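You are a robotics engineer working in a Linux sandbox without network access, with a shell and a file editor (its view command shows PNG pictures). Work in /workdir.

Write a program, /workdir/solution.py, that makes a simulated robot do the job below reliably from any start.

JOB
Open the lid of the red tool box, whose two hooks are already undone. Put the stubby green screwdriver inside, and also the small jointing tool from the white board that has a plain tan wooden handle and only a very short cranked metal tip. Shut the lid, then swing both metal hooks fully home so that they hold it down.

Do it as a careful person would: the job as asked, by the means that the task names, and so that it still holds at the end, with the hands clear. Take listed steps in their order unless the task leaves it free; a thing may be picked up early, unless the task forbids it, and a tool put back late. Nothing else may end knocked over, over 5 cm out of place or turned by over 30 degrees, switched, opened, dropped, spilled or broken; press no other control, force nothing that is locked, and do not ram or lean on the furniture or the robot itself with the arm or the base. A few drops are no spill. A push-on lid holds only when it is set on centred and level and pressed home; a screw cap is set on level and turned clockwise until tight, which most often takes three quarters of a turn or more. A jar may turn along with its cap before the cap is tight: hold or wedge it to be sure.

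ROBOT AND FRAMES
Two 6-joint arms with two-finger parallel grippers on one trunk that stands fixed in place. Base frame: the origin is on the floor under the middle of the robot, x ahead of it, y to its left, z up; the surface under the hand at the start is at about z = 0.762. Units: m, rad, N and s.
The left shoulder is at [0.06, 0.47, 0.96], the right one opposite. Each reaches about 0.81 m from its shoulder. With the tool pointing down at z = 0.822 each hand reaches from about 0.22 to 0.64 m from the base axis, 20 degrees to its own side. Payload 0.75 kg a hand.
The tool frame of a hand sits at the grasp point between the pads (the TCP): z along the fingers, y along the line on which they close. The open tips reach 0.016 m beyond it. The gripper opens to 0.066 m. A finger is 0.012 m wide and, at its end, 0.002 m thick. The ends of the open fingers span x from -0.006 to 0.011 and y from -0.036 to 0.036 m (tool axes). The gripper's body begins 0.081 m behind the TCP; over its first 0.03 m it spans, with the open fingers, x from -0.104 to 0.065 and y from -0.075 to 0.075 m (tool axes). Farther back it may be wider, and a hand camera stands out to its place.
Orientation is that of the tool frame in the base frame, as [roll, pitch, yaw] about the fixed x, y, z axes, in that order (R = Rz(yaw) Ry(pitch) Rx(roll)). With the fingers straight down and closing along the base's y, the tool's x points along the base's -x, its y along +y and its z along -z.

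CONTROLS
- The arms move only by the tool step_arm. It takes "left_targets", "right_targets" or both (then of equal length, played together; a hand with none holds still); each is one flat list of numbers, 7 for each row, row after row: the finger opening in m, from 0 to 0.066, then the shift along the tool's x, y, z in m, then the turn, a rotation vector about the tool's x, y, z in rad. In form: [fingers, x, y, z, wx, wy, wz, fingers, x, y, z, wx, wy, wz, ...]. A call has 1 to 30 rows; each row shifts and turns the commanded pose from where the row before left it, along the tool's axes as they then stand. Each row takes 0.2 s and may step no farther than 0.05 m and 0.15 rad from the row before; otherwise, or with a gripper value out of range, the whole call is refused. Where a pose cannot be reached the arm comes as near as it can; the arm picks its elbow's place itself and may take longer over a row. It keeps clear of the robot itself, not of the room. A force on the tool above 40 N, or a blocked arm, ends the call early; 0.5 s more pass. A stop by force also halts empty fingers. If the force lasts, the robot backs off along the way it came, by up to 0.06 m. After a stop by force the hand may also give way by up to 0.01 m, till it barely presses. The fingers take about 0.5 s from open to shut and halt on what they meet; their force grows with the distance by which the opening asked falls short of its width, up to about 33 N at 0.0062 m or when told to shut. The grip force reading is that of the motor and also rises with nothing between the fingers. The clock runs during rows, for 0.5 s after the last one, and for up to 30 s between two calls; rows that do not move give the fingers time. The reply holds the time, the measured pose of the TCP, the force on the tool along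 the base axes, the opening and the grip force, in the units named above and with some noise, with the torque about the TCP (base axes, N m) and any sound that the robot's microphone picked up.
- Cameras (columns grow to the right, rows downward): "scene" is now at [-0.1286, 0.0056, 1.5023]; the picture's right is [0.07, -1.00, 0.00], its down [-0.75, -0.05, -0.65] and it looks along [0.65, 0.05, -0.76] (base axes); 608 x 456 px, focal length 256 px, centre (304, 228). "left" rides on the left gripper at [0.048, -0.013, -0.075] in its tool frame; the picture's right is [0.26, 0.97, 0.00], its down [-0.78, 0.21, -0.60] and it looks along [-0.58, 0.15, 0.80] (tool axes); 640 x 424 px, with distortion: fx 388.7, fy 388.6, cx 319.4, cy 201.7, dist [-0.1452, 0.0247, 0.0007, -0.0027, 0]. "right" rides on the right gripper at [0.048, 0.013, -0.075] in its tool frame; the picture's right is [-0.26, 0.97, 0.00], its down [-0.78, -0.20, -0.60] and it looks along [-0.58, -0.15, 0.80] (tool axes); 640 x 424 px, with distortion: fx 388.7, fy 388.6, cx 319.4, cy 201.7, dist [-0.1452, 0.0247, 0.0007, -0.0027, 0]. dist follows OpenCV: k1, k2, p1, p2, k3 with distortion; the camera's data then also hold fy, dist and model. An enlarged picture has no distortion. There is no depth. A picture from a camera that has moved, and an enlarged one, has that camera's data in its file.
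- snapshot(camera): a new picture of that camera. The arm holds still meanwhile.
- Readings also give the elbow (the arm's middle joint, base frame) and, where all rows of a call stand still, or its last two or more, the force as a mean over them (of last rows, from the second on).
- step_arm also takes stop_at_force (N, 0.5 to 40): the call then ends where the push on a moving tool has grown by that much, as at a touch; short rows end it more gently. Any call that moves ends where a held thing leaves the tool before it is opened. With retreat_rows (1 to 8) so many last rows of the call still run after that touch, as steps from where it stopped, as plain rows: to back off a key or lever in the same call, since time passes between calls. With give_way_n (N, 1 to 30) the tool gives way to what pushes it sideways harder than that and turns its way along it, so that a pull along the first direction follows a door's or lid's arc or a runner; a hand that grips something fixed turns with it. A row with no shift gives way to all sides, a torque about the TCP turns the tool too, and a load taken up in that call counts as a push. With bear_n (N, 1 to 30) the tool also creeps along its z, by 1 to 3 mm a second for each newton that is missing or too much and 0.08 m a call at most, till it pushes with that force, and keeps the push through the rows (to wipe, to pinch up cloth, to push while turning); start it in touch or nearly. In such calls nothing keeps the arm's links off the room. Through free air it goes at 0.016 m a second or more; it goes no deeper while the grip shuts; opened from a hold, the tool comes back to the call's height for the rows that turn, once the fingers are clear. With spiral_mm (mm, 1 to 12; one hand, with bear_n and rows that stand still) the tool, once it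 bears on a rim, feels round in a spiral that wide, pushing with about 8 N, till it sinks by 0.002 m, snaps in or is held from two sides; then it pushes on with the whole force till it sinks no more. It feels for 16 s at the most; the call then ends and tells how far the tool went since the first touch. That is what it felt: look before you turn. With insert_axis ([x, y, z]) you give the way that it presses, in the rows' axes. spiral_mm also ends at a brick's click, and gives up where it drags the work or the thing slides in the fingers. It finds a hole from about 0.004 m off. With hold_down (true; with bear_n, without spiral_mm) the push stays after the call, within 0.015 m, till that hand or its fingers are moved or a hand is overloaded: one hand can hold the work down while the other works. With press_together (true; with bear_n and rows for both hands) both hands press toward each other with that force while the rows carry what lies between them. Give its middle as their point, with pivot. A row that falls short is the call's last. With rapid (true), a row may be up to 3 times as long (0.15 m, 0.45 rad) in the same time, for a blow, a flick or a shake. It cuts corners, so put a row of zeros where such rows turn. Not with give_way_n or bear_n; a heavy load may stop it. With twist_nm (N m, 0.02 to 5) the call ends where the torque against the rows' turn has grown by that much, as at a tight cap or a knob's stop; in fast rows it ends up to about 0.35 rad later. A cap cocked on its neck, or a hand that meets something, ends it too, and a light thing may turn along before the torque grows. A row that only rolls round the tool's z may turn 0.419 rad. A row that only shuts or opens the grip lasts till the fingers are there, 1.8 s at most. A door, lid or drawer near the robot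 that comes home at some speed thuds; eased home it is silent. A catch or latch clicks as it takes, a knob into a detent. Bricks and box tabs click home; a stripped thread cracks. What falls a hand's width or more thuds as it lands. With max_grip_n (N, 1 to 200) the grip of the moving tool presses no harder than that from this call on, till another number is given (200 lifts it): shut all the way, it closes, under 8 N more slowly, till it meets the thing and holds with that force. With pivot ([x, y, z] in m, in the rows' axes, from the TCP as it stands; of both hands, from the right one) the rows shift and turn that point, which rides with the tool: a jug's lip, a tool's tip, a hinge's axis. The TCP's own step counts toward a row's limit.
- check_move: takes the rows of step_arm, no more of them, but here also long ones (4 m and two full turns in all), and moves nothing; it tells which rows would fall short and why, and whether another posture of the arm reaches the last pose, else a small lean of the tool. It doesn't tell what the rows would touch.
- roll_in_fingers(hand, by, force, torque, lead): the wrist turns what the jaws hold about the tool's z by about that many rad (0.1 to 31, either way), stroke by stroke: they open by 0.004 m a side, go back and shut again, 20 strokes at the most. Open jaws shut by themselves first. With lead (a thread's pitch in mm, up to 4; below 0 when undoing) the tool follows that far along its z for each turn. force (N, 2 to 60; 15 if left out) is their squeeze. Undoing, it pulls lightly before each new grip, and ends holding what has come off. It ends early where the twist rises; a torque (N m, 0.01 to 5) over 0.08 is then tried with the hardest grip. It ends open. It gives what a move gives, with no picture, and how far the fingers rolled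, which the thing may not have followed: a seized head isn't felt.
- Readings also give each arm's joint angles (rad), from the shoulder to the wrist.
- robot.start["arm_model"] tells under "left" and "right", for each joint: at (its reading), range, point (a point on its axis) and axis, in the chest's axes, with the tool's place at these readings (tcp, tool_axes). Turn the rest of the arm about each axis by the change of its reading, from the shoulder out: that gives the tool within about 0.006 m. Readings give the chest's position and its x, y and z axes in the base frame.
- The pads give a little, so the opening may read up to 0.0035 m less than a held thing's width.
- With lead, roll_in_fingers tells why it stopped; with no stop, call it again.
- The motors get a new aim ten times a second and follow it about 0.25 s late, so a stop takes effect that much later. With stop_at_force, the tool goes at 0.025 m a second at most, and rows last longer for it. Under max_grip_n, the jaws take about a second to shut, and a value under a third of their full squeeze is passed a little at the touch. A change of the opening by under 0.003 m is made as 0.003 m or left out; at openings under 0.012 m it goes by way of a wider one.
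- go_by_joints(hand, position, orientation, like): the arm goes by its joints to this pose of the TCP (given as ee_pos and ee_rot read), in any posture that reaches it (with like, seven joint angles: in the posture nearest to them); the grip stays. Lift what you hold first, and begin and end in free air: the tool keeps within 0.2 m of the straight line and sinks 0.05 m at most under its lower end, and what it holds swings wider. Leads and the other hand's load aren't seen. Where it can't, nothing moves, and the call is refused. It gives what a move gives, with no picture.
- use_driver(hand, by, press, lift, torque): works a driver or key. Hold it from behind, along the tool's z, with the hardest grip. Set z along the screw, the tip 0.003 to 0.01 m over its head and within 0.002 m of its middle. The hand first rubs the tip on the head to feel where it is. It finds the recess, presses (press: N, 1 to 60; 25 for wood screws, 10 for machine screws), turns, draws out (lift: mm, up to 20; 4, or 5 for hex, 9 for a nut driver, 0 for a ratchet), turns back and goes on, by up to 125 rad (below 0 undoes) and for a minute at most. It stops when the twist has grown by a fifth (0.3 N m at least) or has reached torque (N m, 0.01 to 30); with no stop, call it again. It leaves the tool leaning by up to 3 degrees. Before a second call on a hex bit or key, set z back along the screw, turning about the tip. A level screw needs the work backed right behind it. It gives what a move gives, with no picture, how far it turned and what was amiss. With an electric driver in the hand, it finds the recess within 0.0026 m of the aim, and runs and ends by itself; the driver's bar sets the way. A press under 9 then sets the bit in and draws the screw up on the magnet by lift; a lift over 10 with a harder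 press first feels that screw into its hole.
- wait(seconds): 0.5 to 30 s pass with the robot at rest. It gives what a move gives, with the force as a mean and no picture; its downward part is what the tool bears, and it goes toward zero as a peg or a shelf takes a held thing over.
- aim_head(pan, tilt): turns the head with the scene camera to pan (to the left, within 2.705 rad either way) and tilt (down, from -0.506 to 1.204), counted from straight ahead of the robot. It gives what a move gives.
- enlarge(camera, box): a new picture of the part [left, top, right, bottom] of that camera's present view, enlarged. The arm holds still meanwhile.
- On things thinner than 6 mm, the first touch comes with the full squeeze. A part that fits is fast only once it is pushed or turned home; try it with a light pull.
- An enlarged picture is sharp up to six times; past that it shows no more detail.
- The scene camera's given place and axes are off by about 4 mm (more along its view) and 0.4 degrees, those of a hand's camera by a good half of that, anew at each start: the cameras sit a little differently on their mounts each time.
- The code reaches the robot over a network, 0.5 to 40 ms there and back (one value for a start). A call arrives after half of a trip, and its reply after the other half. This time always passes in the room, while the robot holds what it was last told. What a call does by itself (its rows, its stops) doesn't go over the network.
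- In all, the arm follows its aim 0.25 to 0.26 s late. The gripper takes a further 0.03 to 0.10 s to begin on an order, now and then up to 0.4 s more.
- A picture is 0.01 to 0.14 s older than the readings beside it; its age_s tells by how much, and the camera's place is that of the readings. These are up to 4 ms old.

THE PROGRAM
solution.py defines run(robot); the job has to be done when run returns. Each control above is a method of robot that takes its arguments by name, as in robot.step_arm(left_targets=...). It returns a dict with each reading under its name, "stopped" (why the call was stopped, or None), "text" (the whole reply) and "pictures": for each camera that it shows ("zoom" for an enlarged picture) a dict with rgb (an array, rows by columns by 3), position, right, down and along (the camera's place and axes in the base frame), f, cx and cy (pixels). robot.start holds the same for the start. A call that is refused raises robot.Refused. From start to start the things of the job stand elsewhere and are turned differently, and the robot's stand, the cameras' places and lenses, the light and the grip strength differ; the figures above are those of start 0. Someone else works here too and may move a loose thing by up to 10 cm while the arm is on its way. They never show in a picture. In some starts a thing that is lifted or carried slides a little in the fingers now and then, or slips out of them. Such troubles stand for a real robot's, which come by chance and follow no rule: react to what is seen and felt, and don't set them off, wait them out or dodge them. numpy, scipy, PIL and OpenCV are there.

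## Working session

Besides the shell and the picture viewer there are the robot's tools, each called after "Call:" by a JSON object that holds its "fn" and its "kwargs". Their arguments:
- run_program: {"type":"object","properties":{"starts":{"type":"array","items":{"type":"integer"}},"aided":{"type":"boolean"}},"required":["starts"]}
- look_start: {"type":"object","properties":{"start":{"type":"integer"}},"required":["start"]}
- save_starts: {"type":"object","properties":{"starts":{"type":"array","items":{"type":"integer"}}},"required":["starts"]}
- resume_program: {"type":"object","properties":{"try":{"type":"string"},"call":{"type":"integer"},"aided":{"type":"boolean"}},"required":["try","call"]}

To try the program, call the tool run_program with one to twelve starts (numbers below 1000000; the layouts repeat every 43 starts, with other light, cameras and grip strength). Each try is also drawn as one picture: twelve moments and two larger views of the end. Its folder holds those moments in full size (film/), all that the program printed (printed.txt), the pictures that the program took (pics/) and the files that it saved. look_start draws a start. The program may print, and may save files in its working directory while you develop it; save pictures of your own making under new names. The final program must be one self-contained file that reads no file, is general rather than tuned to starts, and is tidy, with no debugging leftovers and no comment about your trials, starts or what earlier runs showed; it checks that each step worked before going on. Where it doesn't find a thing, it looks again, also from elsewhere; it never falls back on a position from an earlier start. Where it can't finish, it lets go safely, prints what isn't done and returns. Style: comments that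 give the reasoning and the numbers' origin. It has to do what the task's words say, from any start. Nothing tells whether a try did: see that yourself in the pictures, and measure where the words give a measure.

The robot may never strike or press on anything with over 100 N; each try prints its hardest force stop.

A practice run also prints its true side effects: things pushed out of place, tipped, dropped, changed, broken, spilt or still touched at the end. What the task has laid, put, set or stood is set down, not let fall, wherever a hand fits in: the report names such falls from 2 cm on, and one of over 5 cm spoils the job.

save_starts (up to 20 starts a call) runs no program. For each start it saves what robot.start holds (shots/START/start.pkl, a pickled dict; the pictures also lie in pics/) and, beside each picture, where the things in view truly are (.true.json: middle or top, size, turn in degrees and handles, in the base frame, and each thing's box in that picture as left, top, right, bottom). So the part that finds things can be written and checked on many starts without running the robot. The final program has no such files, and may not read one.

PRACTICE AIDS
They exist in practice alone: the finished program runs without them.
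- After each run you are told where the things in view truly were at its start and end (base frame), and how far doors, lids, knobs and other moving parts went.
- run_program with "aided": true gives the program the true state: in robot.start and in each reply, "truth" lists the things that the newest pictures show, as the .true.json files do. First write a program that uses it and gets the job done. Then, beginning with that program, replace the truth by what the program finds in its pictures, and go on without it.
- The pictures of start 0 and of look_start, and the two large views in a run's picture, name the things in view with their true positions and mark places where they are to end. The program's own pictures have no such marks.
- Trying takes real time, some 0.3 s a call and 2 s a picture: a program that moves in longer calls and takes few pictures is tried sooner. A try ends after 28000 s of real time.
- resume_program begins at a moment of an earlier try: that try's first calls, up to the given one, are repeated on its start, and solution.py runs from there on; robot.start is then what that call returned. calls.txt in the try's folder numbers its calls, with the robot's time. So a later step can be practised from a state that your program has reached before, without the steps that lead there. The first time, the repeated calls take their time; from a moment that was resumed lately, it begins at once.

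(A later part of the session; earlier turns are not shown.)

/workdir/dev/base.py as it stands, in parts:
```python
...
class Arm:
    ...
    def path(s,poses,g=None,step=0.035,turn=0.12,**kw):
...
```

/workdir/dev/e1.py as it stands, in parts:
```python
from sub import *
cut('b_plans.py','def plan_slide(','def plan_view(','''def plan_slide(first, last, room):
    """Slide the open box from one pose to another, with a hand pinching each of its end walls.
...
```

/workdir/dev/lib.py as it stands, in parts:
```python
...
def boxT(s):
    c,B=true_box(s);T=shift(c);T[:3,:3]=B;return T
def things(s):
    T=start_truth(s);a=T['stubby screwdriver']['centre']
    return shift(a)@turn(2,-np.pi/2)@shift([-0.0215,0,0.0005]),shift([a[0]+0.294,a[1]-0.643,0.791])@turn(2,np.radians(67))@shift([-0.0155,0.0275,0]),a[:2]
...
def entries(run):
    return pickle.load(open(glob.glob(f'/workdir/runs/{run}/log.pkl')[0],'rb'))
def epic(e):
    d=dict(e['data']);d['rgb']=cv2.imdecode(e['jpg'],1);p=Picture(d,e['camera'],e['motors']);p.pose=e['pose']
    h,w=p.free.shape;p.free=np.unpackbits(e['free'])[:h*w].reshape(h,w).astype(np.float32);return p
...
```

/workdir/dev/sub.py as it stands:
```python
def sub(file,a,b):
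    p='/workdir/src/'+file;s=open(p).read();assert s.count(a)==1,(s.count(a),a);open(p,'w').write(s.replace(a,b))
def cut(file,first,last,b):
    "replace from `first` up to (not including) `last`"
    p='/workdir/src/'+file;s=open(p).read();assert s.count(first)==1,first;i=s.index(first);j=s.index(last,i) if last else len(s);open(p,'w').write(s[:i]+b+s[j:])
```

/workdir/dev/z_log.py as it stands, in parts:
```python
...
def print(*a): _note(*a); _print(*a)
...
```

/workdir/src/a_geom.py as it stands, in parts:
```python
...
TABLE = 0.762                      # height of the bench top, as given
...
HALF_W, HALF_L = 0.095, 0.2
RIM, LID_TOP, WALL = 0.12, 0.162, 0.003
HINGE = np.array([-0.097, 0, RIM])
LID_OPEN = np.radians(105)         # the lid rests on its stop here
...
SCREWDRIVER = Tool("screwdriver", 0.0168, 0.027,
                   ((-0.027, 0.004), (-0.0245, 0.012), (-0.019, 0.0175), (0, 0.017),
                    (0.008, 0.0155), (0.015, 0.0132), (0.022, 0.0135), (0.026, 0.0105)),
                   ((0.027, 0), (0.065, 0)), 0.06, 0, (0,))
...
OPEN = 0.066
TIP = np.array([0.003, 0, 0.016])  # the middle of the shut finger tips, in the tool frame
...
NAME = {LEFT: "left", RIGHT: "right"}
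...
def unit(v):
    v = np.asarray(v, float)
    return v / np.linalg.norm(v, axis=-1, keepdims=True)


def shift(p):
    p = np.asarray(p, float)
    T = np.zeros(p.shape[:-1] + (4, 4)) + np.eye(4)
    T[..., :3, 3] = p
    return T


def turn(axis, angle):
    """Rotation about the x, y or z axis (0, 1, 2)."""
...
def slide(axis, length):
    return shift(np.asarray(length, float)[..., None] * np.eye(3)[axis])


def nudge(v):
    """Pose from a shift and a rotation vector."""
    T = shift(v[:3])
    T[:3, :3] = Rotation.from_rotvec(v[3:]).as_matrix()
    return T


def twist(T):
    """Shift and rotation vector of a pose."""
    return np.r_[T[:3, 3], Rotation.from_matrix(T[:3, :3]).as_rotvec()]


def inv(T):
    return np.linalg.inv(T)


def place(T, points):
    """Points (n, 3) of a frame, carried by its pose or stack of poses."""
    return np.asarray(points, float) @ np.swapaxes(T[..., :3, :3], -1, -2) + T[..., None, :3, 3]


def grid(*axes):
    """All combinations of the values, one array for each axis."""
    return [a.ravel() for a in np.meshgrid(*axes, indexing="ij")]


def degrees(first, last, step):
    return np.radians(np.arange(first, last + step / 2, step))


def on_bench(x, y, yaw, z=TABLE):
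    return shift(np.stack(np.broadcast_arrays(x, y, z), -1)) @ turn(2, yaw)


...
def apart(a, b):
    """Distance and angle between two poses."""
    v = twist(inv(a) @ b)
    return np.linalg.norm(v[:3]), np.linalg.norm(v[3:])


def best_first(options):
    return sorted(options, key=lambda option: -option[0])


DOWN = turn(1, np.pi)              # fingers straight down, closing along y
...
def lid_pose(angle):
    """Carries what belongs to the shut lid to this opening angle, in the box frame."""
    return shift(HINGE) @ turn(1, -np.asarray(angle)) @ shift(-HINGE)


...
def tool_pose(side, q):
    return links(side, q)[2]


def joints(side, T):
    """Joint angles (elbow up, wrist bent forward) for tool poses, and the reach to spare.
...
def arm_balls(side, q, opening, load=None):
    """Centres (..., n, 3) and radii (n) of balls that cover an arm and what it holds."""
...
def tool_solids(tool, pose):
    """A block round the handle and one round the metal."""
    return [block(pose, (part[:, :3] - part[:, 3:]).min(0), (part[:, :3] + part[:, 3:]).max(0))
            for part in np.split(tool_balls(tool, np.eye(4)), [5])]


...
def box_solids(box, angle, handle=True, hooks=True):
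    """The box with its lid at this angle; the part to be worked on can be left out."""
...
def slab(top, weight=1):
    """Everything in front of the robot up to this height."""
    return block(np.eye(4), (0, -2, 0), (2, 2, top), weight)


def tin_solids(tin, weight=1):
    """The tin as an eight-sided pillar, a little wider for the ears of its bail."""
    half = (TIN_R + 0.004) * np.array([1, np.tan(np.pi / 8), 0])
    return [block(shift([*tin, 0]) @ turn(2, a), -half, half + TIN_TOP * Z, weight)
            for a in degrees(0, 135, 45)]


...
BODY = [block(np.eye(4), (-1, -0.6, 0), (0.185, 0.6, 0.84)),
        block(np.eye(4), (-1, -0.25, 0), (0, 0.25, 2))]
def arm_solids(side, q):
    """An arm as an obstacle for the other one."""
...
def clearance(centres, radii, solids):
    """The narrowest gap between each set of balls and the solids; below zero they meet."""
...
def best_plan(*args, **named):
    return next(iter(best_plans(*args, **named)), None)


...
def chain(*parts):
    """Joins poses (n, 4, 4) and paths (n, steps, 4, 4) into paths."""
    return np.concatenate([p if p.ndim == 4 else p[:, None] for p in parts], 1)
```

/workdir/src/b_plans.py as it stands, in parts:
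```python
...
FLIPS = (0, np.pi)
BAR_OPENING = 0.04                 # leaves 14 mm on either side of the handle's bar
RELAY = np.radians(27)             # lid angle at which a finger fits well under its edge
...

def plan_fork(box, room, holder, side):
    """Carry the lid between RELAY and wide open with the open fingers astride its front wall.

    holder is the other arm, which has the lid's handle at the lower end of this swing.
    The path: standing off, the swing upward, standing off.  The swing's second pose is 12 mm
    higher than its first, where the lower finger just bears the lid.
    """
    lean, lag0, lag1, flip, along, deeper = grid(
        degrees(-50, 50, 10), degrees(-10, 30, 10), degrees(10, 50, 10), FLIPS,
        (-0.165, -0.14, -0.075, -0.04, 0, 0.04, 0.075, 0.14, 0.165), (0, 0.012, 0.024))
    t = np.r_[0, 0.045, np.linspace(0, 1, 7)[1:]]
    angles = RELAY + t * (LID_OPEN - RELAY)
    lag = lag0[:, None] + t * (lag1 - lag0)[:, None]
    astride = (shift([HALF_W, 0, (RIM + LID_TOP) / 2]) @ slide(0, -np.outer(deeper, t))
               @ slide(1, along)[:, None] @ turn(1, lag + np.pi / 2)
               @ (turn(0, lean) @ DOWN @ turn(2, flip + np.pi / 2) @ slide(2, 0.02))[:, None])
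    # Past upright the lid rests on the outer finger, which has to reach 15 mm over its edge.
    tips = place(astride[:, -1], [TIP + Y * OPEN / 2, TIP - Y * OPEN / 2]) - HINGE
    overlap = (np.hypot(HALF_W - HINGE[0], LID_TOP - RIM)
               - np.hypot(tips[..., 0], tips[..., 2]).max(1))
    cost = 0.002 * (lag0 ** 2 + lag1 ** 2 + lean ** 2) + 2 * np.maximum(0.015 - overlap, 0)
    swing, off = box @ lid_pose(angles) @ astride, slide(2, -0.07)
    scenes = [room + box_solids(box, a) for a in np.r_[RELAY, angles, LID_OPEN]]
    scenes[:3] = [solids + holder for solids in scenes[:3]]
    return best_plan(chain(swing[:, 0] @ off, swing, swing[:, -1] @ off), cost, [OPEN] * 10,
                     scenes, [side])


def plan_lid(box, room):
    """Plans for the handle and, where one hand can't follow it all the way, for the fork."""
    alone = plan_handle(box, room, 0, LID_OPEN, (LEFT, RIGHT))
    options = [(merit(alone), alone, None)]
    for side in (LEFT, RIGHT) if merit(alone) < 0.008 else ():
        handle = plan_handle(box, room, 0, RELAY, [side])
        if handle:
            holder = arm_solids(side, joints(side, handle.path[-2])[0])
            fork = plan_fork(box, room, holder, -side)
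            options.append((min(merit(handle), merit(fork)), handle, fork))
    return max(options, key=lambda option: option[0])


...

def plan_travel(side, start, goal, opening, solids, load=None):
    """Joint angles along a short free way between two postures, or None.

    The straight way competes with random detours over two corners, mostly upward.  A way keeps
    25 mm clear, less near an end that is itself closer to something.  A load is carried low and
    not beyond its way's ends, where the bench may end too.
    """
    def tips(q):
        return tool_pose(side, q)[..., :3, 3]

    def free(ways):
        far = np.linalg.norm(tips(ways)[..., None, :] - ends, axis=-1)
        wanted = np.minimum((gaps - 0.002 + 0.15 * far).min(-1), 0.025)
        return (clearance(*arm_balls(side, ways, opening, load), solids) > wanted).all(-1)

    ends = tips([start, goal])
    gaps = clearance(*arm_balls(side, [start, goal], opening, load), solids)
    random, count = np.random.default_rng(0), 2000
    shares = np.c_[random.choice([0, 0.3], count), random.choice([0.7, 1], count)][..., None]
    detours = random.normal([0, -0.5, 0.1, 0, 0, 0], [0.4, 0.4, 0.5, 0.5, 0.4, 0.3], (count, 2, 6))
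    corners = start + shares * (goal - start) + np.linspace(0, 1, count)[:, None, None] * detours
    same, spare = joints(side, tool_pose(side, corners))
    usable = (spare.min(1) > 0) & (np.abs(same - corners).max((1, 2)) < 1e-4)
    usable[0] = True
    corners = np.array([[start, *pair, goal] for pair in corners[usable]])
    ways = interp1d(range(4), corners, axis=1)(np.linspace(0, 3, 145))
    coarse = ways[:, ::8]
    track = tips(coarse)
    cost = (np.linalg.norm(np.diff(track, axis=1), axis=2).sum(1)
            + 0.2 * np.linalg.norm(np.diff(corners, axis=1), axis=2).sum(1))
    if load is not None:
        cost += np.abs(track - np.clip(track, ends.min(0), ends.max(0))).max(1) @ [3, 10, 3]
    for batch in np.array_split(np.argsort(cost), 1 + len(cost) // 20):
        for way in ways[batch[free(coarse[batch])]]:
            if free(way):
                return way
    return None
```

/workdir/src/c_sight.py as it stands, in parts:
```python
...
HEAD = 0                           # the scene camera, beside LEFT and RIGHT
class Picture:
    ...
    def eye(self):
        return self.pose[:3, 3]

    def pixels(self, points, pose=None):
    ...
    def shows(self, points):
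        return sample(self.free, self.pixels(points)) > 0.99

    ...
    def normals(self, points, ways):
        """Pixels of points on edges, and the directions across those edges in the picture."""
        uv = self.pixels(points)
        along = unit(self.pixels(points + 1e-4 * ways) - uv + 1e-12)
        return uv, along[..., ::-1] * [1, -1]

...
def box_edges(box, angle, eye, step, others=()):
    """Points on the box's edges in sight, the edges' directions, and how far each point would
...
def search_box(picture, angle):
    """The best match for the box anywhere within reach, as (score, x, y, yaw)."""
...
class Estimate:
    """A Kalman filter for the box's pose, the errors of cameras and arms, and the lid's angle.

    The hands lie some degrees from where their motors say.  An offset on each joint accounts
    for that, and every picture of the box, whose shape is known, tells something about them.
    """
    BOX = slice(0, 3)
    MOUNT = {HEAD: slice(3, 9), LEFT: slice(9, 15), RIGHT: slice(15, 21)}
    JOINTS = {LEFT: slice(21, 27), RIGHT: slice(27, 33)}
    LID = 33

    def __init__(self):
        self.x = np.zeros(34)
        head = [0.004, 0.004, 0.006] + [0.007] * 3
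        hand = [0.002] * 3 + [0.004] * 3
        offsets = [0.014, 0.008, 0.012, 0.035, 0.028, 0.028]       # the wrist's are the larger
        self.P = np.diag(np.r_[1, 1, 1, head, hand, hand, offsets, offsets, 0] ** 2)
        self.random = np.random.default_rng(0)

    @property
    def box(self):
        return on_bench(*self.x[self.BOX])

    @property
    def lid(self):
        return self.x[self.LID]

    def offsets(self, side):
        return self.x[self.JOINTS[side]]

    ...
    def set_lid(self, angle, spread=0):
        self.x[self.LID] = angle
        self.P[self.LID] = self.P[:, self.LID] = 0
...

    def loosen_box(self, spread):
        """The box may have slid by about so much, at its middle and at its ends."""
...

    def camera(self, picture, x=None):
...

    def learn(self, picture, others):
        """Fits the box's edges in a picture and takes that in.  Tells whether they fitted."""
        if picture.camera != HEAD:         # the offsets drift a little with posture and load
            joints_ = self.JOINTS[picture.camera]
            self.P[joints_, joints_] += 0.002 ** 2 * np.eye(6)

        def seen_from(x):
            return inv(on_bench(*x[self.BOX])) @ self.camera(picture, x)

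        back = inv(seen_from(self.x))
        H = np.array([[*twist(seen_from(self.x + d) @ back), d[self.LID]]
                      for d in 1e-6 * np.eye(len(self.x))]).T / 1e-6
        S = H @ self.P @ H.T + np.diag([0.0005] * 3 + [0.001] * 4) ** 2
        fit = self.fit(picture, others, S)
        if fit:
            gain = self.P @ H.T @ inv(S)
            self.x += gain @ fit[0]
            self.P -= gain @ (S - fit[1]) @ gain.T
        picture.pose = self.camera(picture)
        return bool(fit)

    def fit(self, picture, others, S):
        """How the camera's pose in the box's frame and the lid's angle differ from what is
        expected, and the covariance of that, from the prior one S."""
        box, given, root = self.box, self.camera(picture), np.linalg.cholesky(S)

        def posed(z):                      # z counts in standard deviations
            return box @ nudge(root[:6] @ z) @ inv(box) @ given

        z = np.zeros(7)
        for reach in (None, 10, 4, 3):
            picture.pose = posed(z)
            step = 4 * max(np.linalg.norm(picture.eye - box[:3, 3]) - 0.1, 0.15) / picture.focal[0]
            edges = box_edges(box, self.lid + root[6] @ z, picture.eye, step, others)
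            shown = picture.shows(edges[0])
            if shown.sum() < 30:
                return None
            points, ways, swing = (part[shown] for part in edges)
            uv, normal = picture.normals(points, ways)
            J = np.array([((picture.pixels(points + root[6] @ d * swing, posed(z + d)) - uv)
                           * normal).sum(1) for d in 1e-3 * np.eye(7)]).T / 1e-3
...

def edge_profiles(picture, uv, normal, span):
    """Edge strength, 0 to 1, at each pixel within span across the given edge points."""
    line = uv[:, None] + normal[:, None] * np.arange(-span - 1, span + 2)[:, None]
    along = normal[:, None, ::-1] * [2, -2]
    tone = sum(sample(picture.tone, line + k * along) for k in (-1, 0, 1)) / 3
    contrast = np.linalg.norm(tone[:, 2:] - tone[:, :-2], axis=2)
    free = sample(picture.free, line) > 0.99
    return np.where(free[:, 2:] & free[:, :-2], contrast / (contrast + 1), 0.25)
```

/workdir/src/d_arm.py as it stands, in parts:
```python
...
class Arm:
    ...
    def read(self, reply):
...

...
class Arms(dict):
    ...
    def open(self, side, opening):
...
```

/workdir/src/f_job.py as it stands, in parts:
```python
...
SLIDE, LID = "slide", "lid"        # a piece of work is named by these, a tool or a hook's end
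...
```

View /workdir/view/a.png

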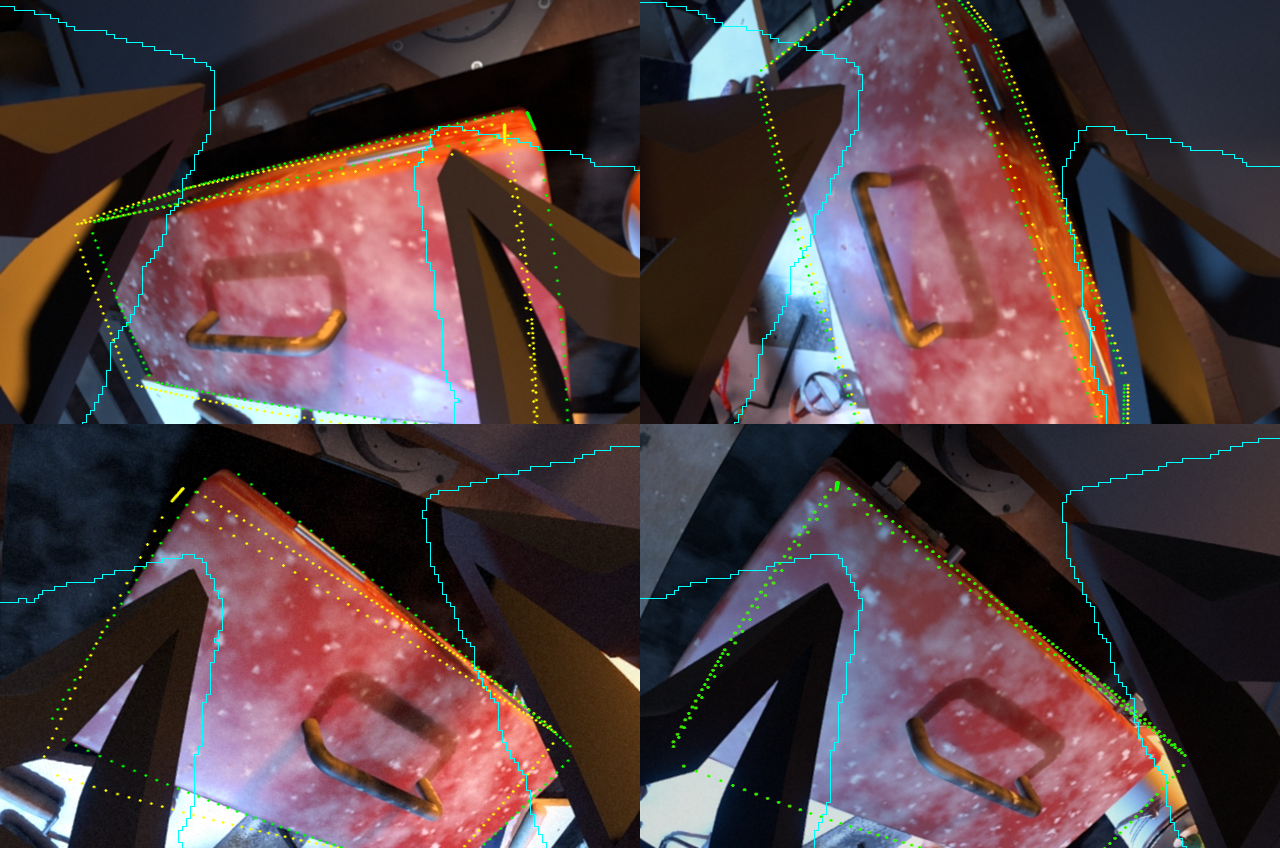

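```bash
cd /workdir/dev; python - <<'E'
from sub import *
cut('c_sight.py','    def learn(self, picture, others):','def edge_profiles(','''    def learn(self, picture, others):
        """Fits the box's edges in a picture and takes that in.  Tells whether they fitted."""
        def seen_from(x):
            return inv(on_bench(*x[self.BOX])) @ self.camera(picture, x)

        back = inv(seen_from(self.x))
        H = np.array([[*twist(seen_from(self.x + d) @ back), d[self.LID]]
                      for d in 1e-6 * np.eye(len(self.x))]).T / 1e-6
        # An arm's offsets drift a little with posture and load.  They may also be far from
        # what is believed, but that has to be shown by 25 more points on edges.
        drift = np.zeros(len(self.x))
        drift[self.JOINTS.get(picture.camera, [])] = 1
        fits = []
        for spread, doubt in ((DRIFT, 0), (WIDE, DOUBT)):
            P = self.P + np.diag(spread * drift * self.SPREAD) ** 2
            S = H @ P @ H.T + np.diag([0.0005] * 3 + [0.001] * 4) ** 2
            for start in self.random.normal(size=(STARTS, 7)) * (np.arange(STARTS) > 0)[:, None]:
                fit = self.fit(picture, others, S, start)
                fits += [(fit[0] - doubt, *fit[1:], P, S, doubt)] if fit else []
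        if fits:
            _, self.support, change, left, P, S, self.doubt = best_first(fits)[0]
            gain = P @ H.T @ inv(S)
            self.x += gain @ change
            self.P = P - gain @ (S - left) @ gain.T
        picture.pose = self.camera(picture)
        return bool(fits)

    def fit(self, picture, others, S, z):
        """How the camera's pose in the box's frame and the lid's angle differ from what is
        expected, as (score, difference, covariance), or None.

        S is the prior covariance.  z counts in its standard deviations and is searched from here.
        """
        box, given, root = self.box, self.camera(picture), np.linalg.cholesky(S)

        def posed(z):
            return box @ nudge(root[:6] @ z) @ inv(box) @ given

        for reach in (None, 10, 4, 3):
            picture.pose = posed(z)
            step = 4 * max(np.linalg.norm(picture.eye - box[:3, 3]) - 0.1, 0.15) / picture.focal[0]
            edges = box_edges(box, self.lid + root[6] @ z, picture.eye, step, others)
            shown = picture.shows(edges[0])
            if shown.sum() < 30:
                return None
            points, ways, swing = (part[shown] for part in edges)
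            uv, normal = picture.normals(points, ways)
            J = np.array([((picture.pixels(points + root[6] @ d * swing, posed(z + d)) - uv)
                           * normal).sum(1) for d in 1e-3 * np.eye(7)]).T / 1e-3
            span = reach or int(np.clip(3 * np.linalg.norm(J, axis=1).max(), 8, 80))
            strength = edge_profiles(picture, uv, normal, span)
            if reach is None:
                z = self.search(strength, J, z)
                continue
            # The strongest edge near each point, to a fraction of a pixel.
            at = np.argmax(strength - 0.1 * np.linspace(-1, 1, 2 * span + 1) ** 2, 1)
            rows, inner = np.arange(len(at)), np.clip(at, 1, 2 * span - 1)
            a, b, c = (strength[rows, inner + k] for k in (-1, 0, 1))
            good = (at == inner) & (b > 0.35)
            off = inner - span + np.clip(0.5 * (a - c) / (a - 2 * b + c - 1e-9), -1, 1)
            change = np.zeros(7)
            for scale in np.geomspace(span / 2, 1, 8):
                agree = good / (1 + ((off - J @ change) / scale) ** 2) ** 2
                # Neighbouring points err alike, so each counts as if it were 3 px uncertain.
                A = J.T @ (agree[:, None] * J) / 9 + np.eye(7)
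                change = np.linalg.solve(A, J.T @ (agree * off) / 9 - z)
            z = z + change
        if (agree > 0.3).mean() < 0.4 or np.linalg.norm(z) > 7:
            return None
        return (agree * b - 0.15).sum() - z @ z, ((agree > 0.3).mean(), len(agree), np.linalg.norm(z)), root @ z, root @ inv(A) @ root.T

    def search(self, strength, J, z):
        """Random search around z, narrowing in rounds, for what puts most points on edges."""
        span, steps = strength.shape[1] // 2, self.random.normal(size=(6000, 7))
        for width, spread in ((9, 0.3), (7, 0.2), (5, 0.1), (3, 0.05), (3, 0.03), (1, 0)):
            table = np.pad(maximum_filter1d(strength, width, axis=1), ((0, 0), (1, 1)),
                           constant_values=0.25)
            at = np.clip(np.rint(steps @ J.T).astype(int) + span + 1, 0, 2 * span + 2)
            score = table[np.arange(len(J)), at].sum(1) - ((z + steps) ** 2).sum(1)
            best = steps[np.argsort(-score)[:30]]
            steps = np.r_[best, self.random.normal(np.repeat(best, 40, 0), spread)]
        return z + best[0]


''')
cut('c_sight.py','    LID = 33\n','        self.random = np','''    LID = 33
    # The cameras' errors as given, and the joints' as measured: the wrist's are the larger.
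    SPREAD = np.r_[1, 1, 1, [0.004, 0.004, 0.006] + [0.007] * 3, ([0.002] * 3 + [0.004] * 3) * 2,
                   [0.014, 0.008, 0.012, 0.035, 0.028, 0.035] * 2, 0]

    def __init__(self):
        self.x, self.P = np.zeros(len(self.SPREAD)), np.diag(self.SPREAD ** 2)
''')
E
cat > r6.py <<'E'
# replay the filter over the logged pictures
from lib import *
import lib
exec(sys.argv[2],lib.__dict__)
out=[]
runs=sorted(glob.glob('/workdir/runs/02[15-9]_*/log.pkl')+glob.glob('/workdir/runs/019_*/log.pkl'))
for d in runs[int(sys.argv[1])::2]:
    L=pickle.load(open(d,'rb'));E=None;last=None
    for i,e in enumerate(L):
        if 'tool box' not in e['truth'] or e['tin'] is None or e['what'] in('survey',) and E is None: continue
        t=e['truth'];c=np.r_[t['tool box']['centre'][:2],np.radians(t['tool box']['yaw'])]
        if t['tool box']['centre'][2]>0.8235: break
        if E is None:
            if not e['camera']: continue
            E=Estimate();E.x[:9]=e['x'][:9];E.P[:9,:9]=e['P'][:9,:9];last=c
        mv=c-last;mv[2]=(mv[2]+np.pi/2)%np.pi-np.pi/2
        if np.abs(mv*[1,1,0.1]).max()>0.0015: E.x[:3]+=mv;E.loosen_box(0.003);last=c
        if not e['camera'] and not e['what'].startswith(('survey','hook')): continue
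        a=np.radians(t['tool box lid']['now']);E.set_lid(a,0.01*(0.1<a<1.7))
        p=epic(e);before=E.camera(p);E.support=(0,0,0);E.doubt=0;ok=E.learn(p,BODY[:1]+tin_solids(e['tin']))
        out.append(dict(run=d[14:-8],call=e['call'],cam=e['camera'],what=e['what'],ok=ok,s=E.support,doubt=E.doubt,d=apart(before,p.pose),off=E.offsets(e['camera']).copy() if e['camera'] else None))
pickle.dump(out,open('/tmp/r6_%s.pkl'%sys.argv[1],'wb'))
E
cat > r7.py <<'E'
import pickle,numpy as np,sys
D=pickle.load(open('/tmp/r6_0.pkl','rb'))+pickle.load(open('/tmp/r6_1.pkl','rb'))
for name,sel in (('calib',lambda d:d['what']=='calibrate'),('hand',lambda d:d['cam'] and d['what']!='calibrate' and d['ok']),('scene',lambda d:not d['cam'])):
    S=[d for d in D if sel(d)];s=np.array([d['s'][0] for d in S]);a=np.degrees([d['d'][1] for d in S])
    print(name,len(S),'mean',s.mean().round(3),'<.6',(s<0.6).sum(),'fail',sum(not d['ok'] for d in S),'wide',sum(d['doubt']>0 for d in S),'turn pct',np.percentile(a,[50,90,99,100]).round(1))
if sys.argv[1:]:
  for d in D:
    if d['what']=='calibrate' and d['s'][0]<0.62 or d['what']!='calibrate' and d['d'][1]>0.033: print(d['run'],d['call'],d['what'][:9],np.round(d['s'],2),d['doubt'],round(d['d'][0]*1000),np.degrees(d['d'][1]).round(1))
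E
cat > r6.sh <<'E'
export OMP_NUM_THREADS=1; python r6.py 0 "$1" & python r6.py 1 "$1"; wait; echo "$1"; python r7.py $2 | sed 's/  */ /g'
E
time bash r6.sh "DRIFT=0.1;WIDE=0.7;DOUBT=15;STARTS=4" v
```

```text
DRIFT=0.1;WIDE=0.7;DOUBT=15;STARTS=4
calib 116 mean 0.804 <.6 4 fail 0 wide 16 turn pct [1.3 4. 6.3 6.6]
hand 469 mean 0.737 <.6 100 fail 0 wide 71 turn pct [0.3 1. 2. 3. ]
scene 598 mean 0.813 <.6 29 fail 0 wide 0 turn pct [0. 0. 0.1 0.2]
019_start90 93 pick scre [ 0.89 192. 1.57] 15 4 2.2
026_start150 252 find join [ 0.82 221. 3.27] 0 6 2.3
026_start43 9 calibrate [ 0.49 282. 1.34] 0 1 0.5
019_start99 79 take_hand [5.90e-01 6.09e+02 1.75e+00] 15 4 2.3
021_start43 9 calibrate [ 0.46 283. 1.22] 0 1 0.4
026_start139 9 calibrate [ 0.54 259. 2.3 ] 0 10 0.4
027_start173 42 take_hand [ 0.81 387. 2.68] 15 5 2.4
027_start179 15 calibrate [ 0.61 235. 2.12] 15 8 1.8
027_start179 110 shut_lid [ 0.68 337. 2.5 ] 15 6 3.0
027_start182 9 calibrate [ 0.57 251. 2.42] 0 8 0.5
real	3m19.067s
user	6m11.445s
sys	0m1.252s
```

```bash
cd /workdir/dev; python - <<'E' | sed 's/  */ /g'
import pickle,numpy as np
np.set_printoptions(suppress=True)
D=pickle.load(open('/tmp/r6_0.pkl','rb'))+pickle.load(open('/tmp/r6_1.pkl','rb'))
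for run,cam in (('027_start179',1),('027_start173',-1),('019_start90',-1),('019_start99',1)):
  print(run)
  for d in D:
    if d['run']==run and d['cam']==cam and d['ok']: print(d['call'],d['what'][:9],np.round(d['s'],2),d['doubt'],round(d['d'][0]*1000),np.degrees(d['d'][1]).round(1),np.degrees(d['off']).round(1))
E
```

```text
027_start179
12 calibrate [ 0.63 416. 2.5 ] 0 5 4.3 [-0.1 0.1 -0.3 0.6 -1.2 -3.9]
15 calibrate [ 0.61 235. 2.12] 15 8 1.8 [ 0.9 0.1 -0.5 -0. -2.6 -3.7]
43 take_hand [ 0.81 327. 3.17] 0 3 0.7 [ 0.8 0.2 -0.2 0.1 -2.9 -4.2]
83 pick join [ 0.52 48. 0.83] 0 1 0.3 [ 0.7 0.2 -0.3 0.2 -3. -4.3]
96 put [ 0.67 69. 1.33] 15 6 1.0 [ 0.5 -0.1 -0.5 -0.3 -2.1 -4. ]
105 put [ 0.52 182. 1.48] 0 7 1.4 [ 0.9 -0.3 -0.9 0.1 -2.7 -4.5]
110 shut_lid [ 0.68 337. 2.5 ] 15 6 3.0 [ 1.2 -0. -0.5 -1.8 -1.2 -2.9]
144 shut_hook [ 0.95 199. 2.01] 15 6 1.6 [ 1.5 0.3 -0.1 -0.8 -2.6 -3.4]
027_start173
7 calibrate [ 0.64 325. 1.69] 0 4 2.1 [ 0.3 0.1 -0.2 0.1 -1.1 -1.5]
9 calibrate [ 0.82 239. 4.2 ] 15 17 3.4 [ 2.2 -0. -0.6 -2.9 -2.1 -1.2]
20 find scre [ 0.4 45. 1.95] 0 2 1.3 [ 1.5 -0.2 -0.3 -2. -1.9 -2.5]
42 take_hand [ 0.81 387. 2.68] 15 5 2.4 [ 1.6 -0.1 -0.2 -3.9 -1.1 -1.8]
56 pick scre [ 0.79 85. 1.35] 0 4 0.7 [ 1.9 0.1 -0.1 -3.5 -1.6 -1.6]
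58 pick scre [ 0.88 184. 1.42] 0 1 0.4 [ 1.8 0.1 -0. -3.5 -1.4 -1.5]
60 pick scre [ 0.74 151. 0.93] 0 1 0.2 [ 1.8 0.1 0. -3.3 -1.4 -1.4]
67 put [ 0.93 59. 0.85] 15 3 1.2 [ 1.9 0.1 -0.1 -2.6 -1.9 -0.9]
77 put [ 0.81 118. 1.42] 0 2 0.4 [ 1.8 0.2 -0.2 -2.7 -2.1 -1.3]
338 take_hand [ 0.74 34. 0.16] 0 0 0.0 [ 1.8 0.3 -0.4 -2.9 -2.1 -1.2]
361 slide_box [ 0.73 133. 0.98] 0 1 0.4 [ 1.7 0.3 -0.2 -2.6 -2.2 -1.1]
384 take_hand [ 0.91 92. 1.39] 0 2 0.2 [ 1.7 0.3 -0.4 -2.7 -2. -1.1]
412 shut_hook [ 0.86 161. 1.22] 15 3 1.6 [ 1.7 0.2 -0.5 -3.8 -1.3 -1.6]
421 hook_angl [ 0.69 203. 1.73] 0 3 1.0 [ 1.9 0.2 -0.5 -3.6 -2. -1.2]
019_start90
7 calibrate [ 0.9 206. 2.4] 0 12 3.5 [-0.1 0.6 0.6 -3. 0.1 0.9]
9 calibrate [ 0.86 274. 2.22] 0 7 0.7 [ 0.5 0.5 0.3 -2.8 0.3 1.8]
66 take_hand [ 0.86 43. 1.07] 15 2 1.7 [ 0.7 0.7 0.4 -3.5 0.1 0.7]
93 pick scre [ 0.89 192. 1.57] 15 4 2.2 [ 0.9 0.9 0.2 -3.2 0.5 3.2]
95 pick scre [ 0.81 111. 1.04] 0 1 0.1 [ 0.8 0.9 0. -3.2 0.7 3.3]
105 put [ 0.75 135. 1.95] 0 5 0.5 [ 0.9 0.2 0.3 -3.6 0.9 3.7]
114 put [ 0.76 126. 1.85] 0 3 0.5 [ 0.9 0.3 -0.1 -3.9 1.2 3.9]
147 shut_lid [ 0.81 296. 1.13] 15 1 0.6 [ 0.7 0.2 -0.1 -3.2 0.9 3.2]
183 shut_hook [ 0.67 222. 0.89] 15 1 1.3 [ 0.8 0.1 -0.3 -3.1 0.7 2.2]
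192 hook_angl [ 0.89 338. 1.01] 15 6 0.8 [ 0.9 0.4 0.1 -2.8 0.6 2.4]
019_start99
12 calibrate [ 0.88 320. 1.61] 0 7 1.5 [-0.4 -0.4 -0.6 1. 0.2 -0.8]
14 calibrate [ 0.85 219. 1.04] 15 2 0.6 [-0.4 -0.2 -0.5 1.4 -0.3 -1.5]
79 take_hand [ 0.59 609. 1.75] 15 4 2.3 [-0.7 -0.1 -0.7 1.1 -1.3 -3.6]
131 put [ 0.51 74. 1.24] 15 3 1.9 [-0.7 -0. -0.4 1.5 -0.9 -2.1]
140 put [ 0.61 170. 0.81] 0 2 0.8 [-0.6 -0.1 -0.6 1. -0.7 -1.6]
145 shut_lid [ 0.69 306. 3.39] 0 2 1.2 [-0.6 -0. -0.4 1.3 -0.6 -0.7]
167 shut_hook [ 0.58 142. 1.68] 0 2 0.5 [-0.5 -0.1 -0.4 1.5 -0.9 -0.6]
175 hook_angl [ 0.77 306. 2.22] 15 4 1.4 [-1.1 0.2 -0.8 2.3 0.1 -2. ]
```

```bash
cd /workdir/dev; python - <<'E'
from sub import *
cut('c_sight.py','    # The cameras\' errors as given','        self.random = np','''
    def __init__(self):
        self.x = np.zeros(34)
        head = [0.004, 0.004, 0.006] + [0.007] * 3
        hand = [0.002] * 3 + [0.004] * 3
        offsets = [0.014, 0.008, 0.012, 0.035, 0.028, 0.035]       # the wrist's are the larger
        self.P = np.diag(np.r_[1, 1, 1, head, hand, hand, offsets, offsets, 0] ** 2)
''')
cut('c_sight.py','        # An arm\'s offsets drift a little','        if fits:','''        # An arm's offsets drift a little with posture and load.  They may also be five times as
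        # far from what is believed, but then some 20 more points have to lie on edges.
        drift = np.zeros(len(self.x))
        if picture.camera != HEAD:
            drift[self.JOINTS[picture.camera]] = 0.002, 0.0015, 0.002, 0.005, 0.004, 0.007
        fits = []
        for times, doubt in ((1, 0), (5, 15)):
            P = self.P + np.diag(times * drift) ** 2
            S = H @ P @ H.T + np.diag([0.0005] * 3 + [0.001] * 4) ** 2
            for start in np.zeros(7), *self.random.normal(size=(3, 7)):
                fit = self.fit(picture, others, S, start)
                fits += [(fit[0] - doubt, *fit[1:], P, S, doubt)] if fit else []
''')
E
cat > s2.py <<'E'
from lib import *
runs=sorted(glob.glob('/workdir/runs/02[15-9]_*/log.pkl'))
for d in runs[int(sys.argv[1])::2]:
    L=pickle.load(open(d,'rb'));seen=set()
    for i,e in enumerate(L):
        if e['camera'] or e['what']!='survey' or 'tool box' not in e['truth'] or e['tin'] is None: continue
        t=e['truth'];c=np.array(t['tool box']['centre']);a=t['tool box lid']['now'];p=epic(e)
        key=(tuple((c*200).round()),round(a/20),round(p.focal[0]/100))
        if key in seen: continue
        seen.add(key);t0=time.time()
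        r=[(*search_box(p,g),g) for g in (0,LID_OPEN)];sc,x,y,yaw,g=max(r);er=(np.array([x,y])-c[:2])*1000;ey=(np.degrees(yaw)-t['tool box']['yaw'])%180-90
        bad=np.abs(er).max()>12 or abs(ey)>3 or abs(np.degrees(g)-a)>20
        print('BAD' if bad else 'ok',d[14:-8],e['call'],round(p.focal[0]),round(r[0][0],2),round(r[1][0],2),a,er.round(),round(ey,1),c[2],round(time.time()-t0,1),flush=True)
E
export OMP_NUM_THREADS=1; time (python s2.py 0 > /tmp/a0 & python s2.py 1 > /tmp/a1; wait); cat /tmp/a0 /tmp/a1 | wc -l; grep -h BAD /tmp/a0 /tmp/a1; grep start173 /tmp/a0 /tmp/a1 -h | head -20
```

```text
196
BAD 026_start150 18 487 0.89 0.79 -0.0 [2. 2.] 4.0 0.822 5.2
BAD 027_start175 70 654 1.14 1.28 105.0 [12.  7.] 0.0 0.822 5.2
BAD 027_start175 71 484 1.1 1.29 105.0 [12.  7.] -1.0 0.822 5.2
BAD 027_start175 142 653 0.97 0.73 -0.0 [12.  4.] 2.0 0.822 5.2
BAD 027_start175 165 666 0.98 0.73 -0.0 [12.  5.] 1.5 0.822 5.3
ok 027_start173 5 1006 0.9 0.81 -0.0 [-8. -7.] -1.0 0.822 5.4
ok 027_start173 16 636 1.05 0.85 -0.0 [0. 1.] -0.5 0.822 5.4
ok 027_start173 17 482 1.06 0.8 -0.0 [-4.  5.] 0.5 0.822 5.4
ok 027_start173 53 633 0.94 1.16 105.0 [0. 5.] 0.5 0.822 5.3
ok 027_start173 54 482 0.89 1.15 105.0 [0. 5.] 0.0 0.822 5.1
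ok 027_start173 350 628 0.93 1.2 105.0 [-2.  4.] 0.5 0.822 5.3
ok 027_start173 351 478 0.88 1.18 105.0 [-2.  4.] 0.5 0.822 5.3
ok 027_start173 374 648 0.89 1.13 105.0 [-2.  6.] 1.0 0.822 5.1
ok 027_start173 375 482 0.86 1.02 105.0 [ 2. 10.] 1.0 0.822 5.3
ok 027_start173 395 650 1.03 0.84 -0.0 [-1.  6.] 1.5 0.822 5.4
ok 027_start173 396 482 1.0 0.77 -0.0 [-1.  6.] 1.5 0.822 5.4
ok 027_start173 408 643 1.04 0.84 -0.0 [-4.  6.] 0.5 0.822 5.5
ok 027_start173 409 482 1.02 0.75 -0.0 [-4.  6.] 0.0 0.822 5.9
ok 027_start173 424 643 1.03 0.84 -0.0 [-2.  6.] 1.0 0.822 5.8
ok 027_start173 425 482 0.96 0.76 -0.0 [-2.  6.] 1.0 0.822 5.1
real	9m11.036s
user	16m36.552s
sys	0m55.184s
```

```bash
cd /workdir; for d in runs/02[15-7]_*; do grep -B1 '\] hook -\?1 ' $d/notes.txt | grep -v '^--' | paste - - | awk -v d=${d#runs/} '{printf "%s c%s %s %s/%s a%s | ", d, $3, $4, $(NF-2), $(NF-1), $NF}'; done | sed 's/0[0-9][0-9]_start//g' | fold -w 200; echo; cat > dev/t5.py <<'E'
from lib import *
L=entries('027_start193');e=L[-1]
print([(x['call'],x['what'][:6],x['camera'],round(x['lid'],2)) for x in L[-14:]])
E
cd dev; python t5.py; grep -v "match\|spot\|confirm" ../runs/027_start193/notes.txt | sed 's/array//g; s/  */ /g' | awk '/shut_lid/,0' | head -24 | cut -c1-170
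```

```text
106 c1 True 0.39/0.26 a1 | 106 c-1 True 0.52/0.32 a0 | 43 c1 True 0.51/0.19 a-1 | 43 c-1 True 0.36/0.29 a1 | 56 c1 True 0.4/0.28 a2 | 56 c-1 True 0.49/0.37 a-3 | 77 c1 True 0.41/0.24 a0 | 77 c-1 True 
0.52/0.22 a0 | 82 c1 True 0.4/0.25 a1 | 82 c-1 True 0.51/0.23 a-3 | 83 c1 True 0.44/0.25 a-1 | 83 c-1 True 0.53/0.38 a-4 | 92 c-1 True 0.45/0.24 a0 | 133 c1 True 0.54/0.25 a1 | 133 c-1 True 0.55/0.39 
a-2 | 135 c1 True 0.53/0.3 a3 | 135 c-1 True 0.48/0.29 a-3 | 154 c1 True 0.48/0.24 a0 | 154 c-1 True 0.51/0.33 a-1 | 139 c1 True 0.54/0.27 a2 | 139 c-1 True 0.54/0.32 a2 | 152 c1 True 0.48/0.22 a-2 | 
152 c-1 True 0.54/0.38 a-2 | 43 c1 True 0.48/0.22 a-2 | 43 c-1 True 0.42/0.26 a1 | 173 c1 True 0.29/0.21 a-10 | 173 c-1 False 0.46/0.36 a-2 | 175 c0 True 0.49/0.27 a-1 | 175 c0 True 0.55/0.27 a3 | 177
 c0 True 0.53/0.3 a1 | 177 c0 True 0.59/0.22 a1 | 179 c0 True 0.6/0.26 a1 | 179 c0 True 0.49/0.18 a1 | 180 c0 True 0.6/0.28 a1 | 180 c0 True 0.46/0.22 a2 | 182 c1 True 0.53/0.24 a0 | 182 c-1 True 0.46
/0.29 a1 | 
[(94, 'survey', 0, np.float64(1.83)), (96, 'pick j', 1, np.float64(1.83)), (98, 'pick j', 1, np.float64(1.83)), (100, 'pick j', 1, np.float64(1.83)), (108, 'put', 1, np.float64(1.83)), (117, 'put', 1, np.float64(1.83)), (120, 'survey', 0, np.float64(1.83)), (121, 'survey', 0, np.float64(1.83)), (123, 'survey', 0, np.float64(1.83)), (124, 'survey', 0, np.float64(1.83)), (125, 'survey', 0, np.float64(1.83)), (126, 'survey', 0, np.float64(1.83)), (127, 'survey', 0, np.float64(1.83)), (128, 'survey', 0, np.float64(1.83))]
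[121] > shut_lid
[121] > take_handle 1
[122] Trying again, as the right arm finds no free way.
[122] > survey
[123] lid [1.03 1.24]
[123] learn 0 True [ 0.66 633. 0.62] box [ 0.419 -0.228] 2.4 (([-0.2, -0.4]), 'lid', 105.0)
[124] tin 0.8485246 [0.376 0.108]
[124] room 3 5 False
[124] > shut_lid
[124] > take_handle 1
[124] Trying again, as the right arm finds no free way.
[124] > survey
[125] lid [1.03 1.24]
[125] learn 0 True [ 0.66 633. 0.57] box [ 0.419 -0.228] 2.4 (([-0.3, -0.3]), 'lid', 105.0)
[126] tin 0.84836626 [0.376 0.108]
[126] room 3 3 False
[126] > shut_lid
[126] > take_handle 1
[126] Trying again, as the right arm finds no free way.
[126] > survey
[127] lid [1.03 1.24]
[127] learn 0 True [ 0.66 633. 0.53] box [ 0.419 -0.228] 2.4 (([-0.2, -0.3]), 'lid', 105.0)
[128] tin 0.8483838 [0.376 0.108]
[128] room 3 1 False
```

```bash
cd /workdir/dev; cat > t5.py <<'E'
from lib import *
L=entries('027_start193');e=L[-1];box=e['box'];tin=e['tin']
room=BODY+tin_solids(tin)+[slab(TABLE)]
m,h,f=plan_lid(box,room);print(m,h.side,f is not None,(inv(box)@h.path[-1]).round(2),h.path[-1][:3,3])
q={s:joints(s,e['hands'][s][0])[0] for s in NAME};side=h.side
sol=room+[slab(TABLE+0.07)]+box_solids(box,LID_OPEN)+arm_solids(-side,q[-side])
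g,sp=joints(side,h.path[-1]);print(np.degrees(q[side]).round(),np.degrees(g).round(),sp)
c,r=arm_balls(side,g,BAR_OPENING)
for i,s in enumerate(sol):
    gp=clearance(c,r,[s])
    if gp<0.03: print(i,gp.round(4),inv(s[0])[:3,3],s[1])
print(plan_travel(side,q[side],g,BAR_OPENING,sol) is not None)
for up in (0.05,0.1,0.15):
    g2,sp=joints(side,slide(2,up)@h.path[-1]);print(up,sp,clearance(*arm_balls(side,g2,BAR_OPENING),sol),plan_travel(side,q[side],g2,BAR_OPENING,sol) is not None,plan_travel(side,g2,g,BAR_OPENING,sol) is not None)
for up in (0.03,0.05,0.1):
    g2,sp=joints(side,h.path[-1]@slide(2,-up));print(up,sp,clearance(*arm_balls(side,g2,BAR_OPENING),sol),plan_travel(side,q[side],g2,BAR_OPENING,sol) is not None,plan_travel(side,g2,g,BAR_OPENING,sol) is not None)
E
OMP_NUM_THREADS=1 python t5.py
```

```text
0.011622295844143165 1 False [[ 0.17  0.09  0.98 -0.26]
 [-0.98 -0.    0.17 -0.04]
 [ 0.02 -1.    0.09  0.19]
 [ 0.    0.    0.    1.  ]] [ 0.16  -0.276  0.951]
[-20. -21.  92.   0. 109. -20.] [122.  16. 157. -71.  97.  82.] 0.01383490423073054
0 0.0172 [-0.407  0.     0.42 ] [0.593 0.6   0.42 ]
1 0.0105 [-0.5  0.   1. ] [0.5  0.25 1.  ]
7 0.0252 [1.    0.    0.416] [1.    2.    0.416]
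False
0.05 0.013666226330888378 0.010483035931665684 True True
0.1 0.019099817905892956 0.010483035931665684 True True
0.15 0.020472599471249957 0.010483035931665684 True True
0.03 0.002621938805043662 -0.018701744033051006 True True
0.05 -0.007930902085063333 -0.028835262397935414 False True
0.1 -0.029708833041720038 -0.04279399627820749 True True
```

```bash
cd /workdir/dev; python - <<'E'
from sub import *
cut('b_plans.py','def plan_travel(',None,'''def plan_travel(side, start, goal, opening, solids, load=None):
    """Joint angles along a short free way between two postures, or None.

    The straight way competes with detours over two corners: above its ends, or at random and
    mostly upward.  A way keeps 25 mm clear, or else 10 mm, and less near an end that is itself
    closer to something.  A load is carried low and not beyond its way's ends, where the bench
    may end too.
    """
    def tips(q):
        return tool_pose(side, q)[..., :3, 3]

    def free(ways, margin):
        far = np.linalg.norm(tips(ways)[..., None, :] - ends, axis=-1)
        wanted = np.minimum((gaps - 0.002 + 6 * margin * far).min(-1), margin)
        return (clearance(*arm_balls(side, ways, opening, load), solids) > wanted).all(-1)

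    ends = tips([start, goal])
    gaps = clearance(*arm_balls(side, [start, goal], opening, load), solids)
    random, count = np.random.default_rng(0), 2000
    shares = np.c_[random.choice([0, 0.3], count), random.choice([0.7, 1], count)][..., None]
    detours = random.normal([0, -0.5, 0.1, 0, 0, 0], [0.4, 0.4, 0.5, 0.5, 0.4, 0.3], (count, 2, 6))
    heights = np.array(grid(*[np.linspace(0, 0.25, 6)] * 2)).T
    corners = np.r_[start + shares * (goal - start) + np.linspace(0, 1, count)[:, None, None] * detours,
                    joints(side, slide(2, heights) @ tool_pose(side, [start, goal]))[0]]
    same, spare = joints(side, tool_pose(side, corners))
    usable = (spare.min(1) > 0) & (np.abs(same - corners).max((1, 2)) < 1e-4)
    usable[0] = True
    corners = np.array([[start, *pair, goal] for pair in corners[usable]])
    ways = interp1d(range(4), corners, axis=1)(np.linspace(0, 3, 145))
    coarse = ways[:, ::8]
    track = tips(coarse)
    cost = (np.linalg.norm(np.diff(track, axis=1), axis=2).sum(1)
            + 0.2 * np.linalg.norm(np.diff(corners, axis=1), axis=2).sum(1))
    if load is not None:
        cost += np.abs(track - np.clip(track, ends.min(0), ends.max(0))).max(1) @ [3, 10, 3]
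    batches = np.array_split(np.argsort(cost), 1 + len(cost) // 20)
    for margin, batch in itertools.product((0.025, 0.01), batches):
        for way in ways[batch[free(coarse[batch], margin)]]:
            if free(way, margin):
                plan_travel.margin = margin
                return way
    return None
''')
cut('b_plans.py','def plan_fork(','def plan_lid(','''def plan_fork(box, room, holder, side):
    """Carry the lid between RELAY and wide open with the open fingers astride its front wall.

    holder is the other arm, which has the lid's handle at the lower end of this swing.
    The path: standing off, the swing upward, standing off.  The swing's second pose is 12 mm
    higher than its first, where the lower finger just bears the lid.
    """
    lean, lag0, lag1, flip, along, deeper = grid(
        degrees(-50, 50, 10), degrees(-10, 30, 10), degrees(10, 50, 10), FLIPS,
        (-0.165, -0.14, -0.075, -0.04, 0, 0.04, 0.075, 0.14, 0.165), (0, 0.012, 0.024))
    t = np.r_[0, 0.045, np.linspace(0, 1, 7)[1:]]
    angles = RELAY + t * (LID_OPEN - RELAY)
    # A pad that slips under the lid's weight drags the light box along, so the hand turns with
    # the lid until that is nearly upright, and lags behind only from there.
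    late = np.maximum(1.5 * t - 0.5, 0)
    lag = lag0[:, None] + late * (lag1 - lag0)[:, None]
    astride = (shift([HALF_W, 0, (RIM + LID_TOP) / 2]) @ slide(0, -np.outer(deeper, late))
               @ slide(1, along)[:, None] @ turn(1, lag + np.pi / 2)
               @ (turn(0, lean) @ DOWN @ turn(2, flip + np.pi / 2) @ slide(2, 0.02))[:, None])
    # Past upright the lid rests on the outer finger, which has to reach 15 mm over its edge.
    tips = place(astride[:, -1], [TIP + Y * OPEN / 2, TIP - Y * OPEN / 2]) - HINGE
    overlap = (np.hypot(HALF_W - HINGE[0], LID_TOP - RIM)
               - np.hypot(tips[..., 0], tips[..., 2]).max(1))
    cost = 0.002 * (lag0 ** 2 + lag1 ** 2 + lean ** 2) + 2 * np.maximum(0.015 - overlap, 0)
    swing = lid_pose(angles) @ astride
    # The fingers come and go square to the hinge, lest one catch on the lid's end wall.
    off = shift(-0.065 * unit(swing[..., :3, 2] * [1, 0, 1])) @ swing
    scenes = [room + box_solids(box, a) for a in np.r_[RELAY, angles, LID_OPEN]]
    scenes[:3] = [solids + holder for solids in scenes[:3]]
    return best_plan(box @ chain(off[:, 0], swing, off[:, -1]), cost, [OPEN] * 10, scenes, [side])


''')
E
cat > g3.py <<'E'
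from lib import *
import lib
old={};exec(''.join(open(f).read() for f in sorted(glob.glob('/tmp/src_bak_028/[a-y]_*.py'))),old)
for s in range(int(sys.argv[1]),43,2):
    b=boxT(s);sd,jt,tin=things(s);room=BODY+tin_solids(tin)+tool_solids(SCREWDRIVER,sd)+[slab(TABLE)]
    m,h,f=plan_lid(b,room);m0,h0,f0=old['plan_lid'](b,room);x=''
    if f:
        r=inv(b@lid_pose(LID_OPEN))@f.path[-2];r0=inv(b@lid_pose(RELAY))@f.path[1]
        x='fork %d lean %d y %d lag %d %d'%(f.merit*1000,np.degrees(np.arcsin(r[1,2])),place(r,[TIP])[0,1]*1000,np.degrees(np.arctan2(r0[2,2],-r0[0,2])),np.degrees(np.arctan2(r[2,2],-r[0,2])))
    print(s,'AB'[int(b[0,0]>0)],round(m0*1000),round(m*1000),x,flush=True)
E
export OMP_NUM_THREADS=1; python t5.py | tail -7 | head -1; time (python g3.py 0 > /tmp/a0 & python g3.py 1 > /tmp/a1; wait); sort -n /tmp/a0 /tmp/a1 | paste - - 
```

```text
True
0 B 8 8 	1 B 15 14 fork 13 lean 50 y -139 lag 0 9
2 A 6 6 fork 5 lean 19 y -155 lag 0 39	3 A 10 10 fork 13 lean -10 y 136 lag 0 29
4 B 15 15 fork 20 lean 39 y -144 lag 0 9	5 A 9 9 
6 B 18 18 	7 A 10 10 fork 18 lean 0 y 168 lag 0 29
8 A 14 14 fork 18 lean -10 y 161 lag 0 29	9 A 14 14 fork 19 lean -20 y 155 lag 0 19
10 B 10 10 	11 A 12 12 fork 18 lean 20 y -155 lag 0 19
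12 A 11 11 	13 B 8 8 
14 A 19 18 fork 18 lean -20 y 155 lag 0 19	15 B 8 8 
16 A 13 14 fork 13 lean 50 y -139 lag -10 9	17 A 11 11 fork 18 lean -10 y 136 lag 0 29
18 A 6 5 fork 4 lean -9 y 161 lag 0 49	19 A 8 8 fork 18 lean 0 y 143 lag 0 29
20 B 9 9 	21 B 10 10 
22 A 11 11 	23 B 17 17 fork 20 lean 39 y -144 lag 0 9
24 A 15 15 fork 17 lean 29 y -149 lag 0 29	25 B 9 9 
26 A 8 8 fork 7 lean -20 y 155 lag 0 39	27 A 14 10 fork 10 lean 39 y -144 lag 0 29
28 A 13 13 fork 18 lean -30 y 149 lag 0 19	29 B 19 13 fork 13 lean -50 y 139 lag 0 9
30 A 20 19 fork 18 lean -20 y 155 lag 0 19	31 A 13 8 fork 8 lean -30 y 149 lag -10 39
32 A 11 11 fork 11 lean 39 y -144 lag -10 9	33 A 6 8 fork 8 lean 50 y -139 lag -10 9
34 B 9 9 	35 B 8 8 
36 B 21 21 fork 21 lean 30 y -149 lag 9 9	37 A 15 15 fork 14 lean -29 y 149 lag -10 9
38 A 16 15 fork 14 lean -10 y 161 lag 0 29	39 B 14 14 
40 B 19 19 fork 19 lean 50 y -139 lag 0 9	41 A 15 15 fork 18 lean 30 y -149 lag 0 19
42 A 18 18 fork 18 lean -20 y 155 lag 0 19	
real	0m19.607s
user	0m37.047s
sys	0m1.177s
```

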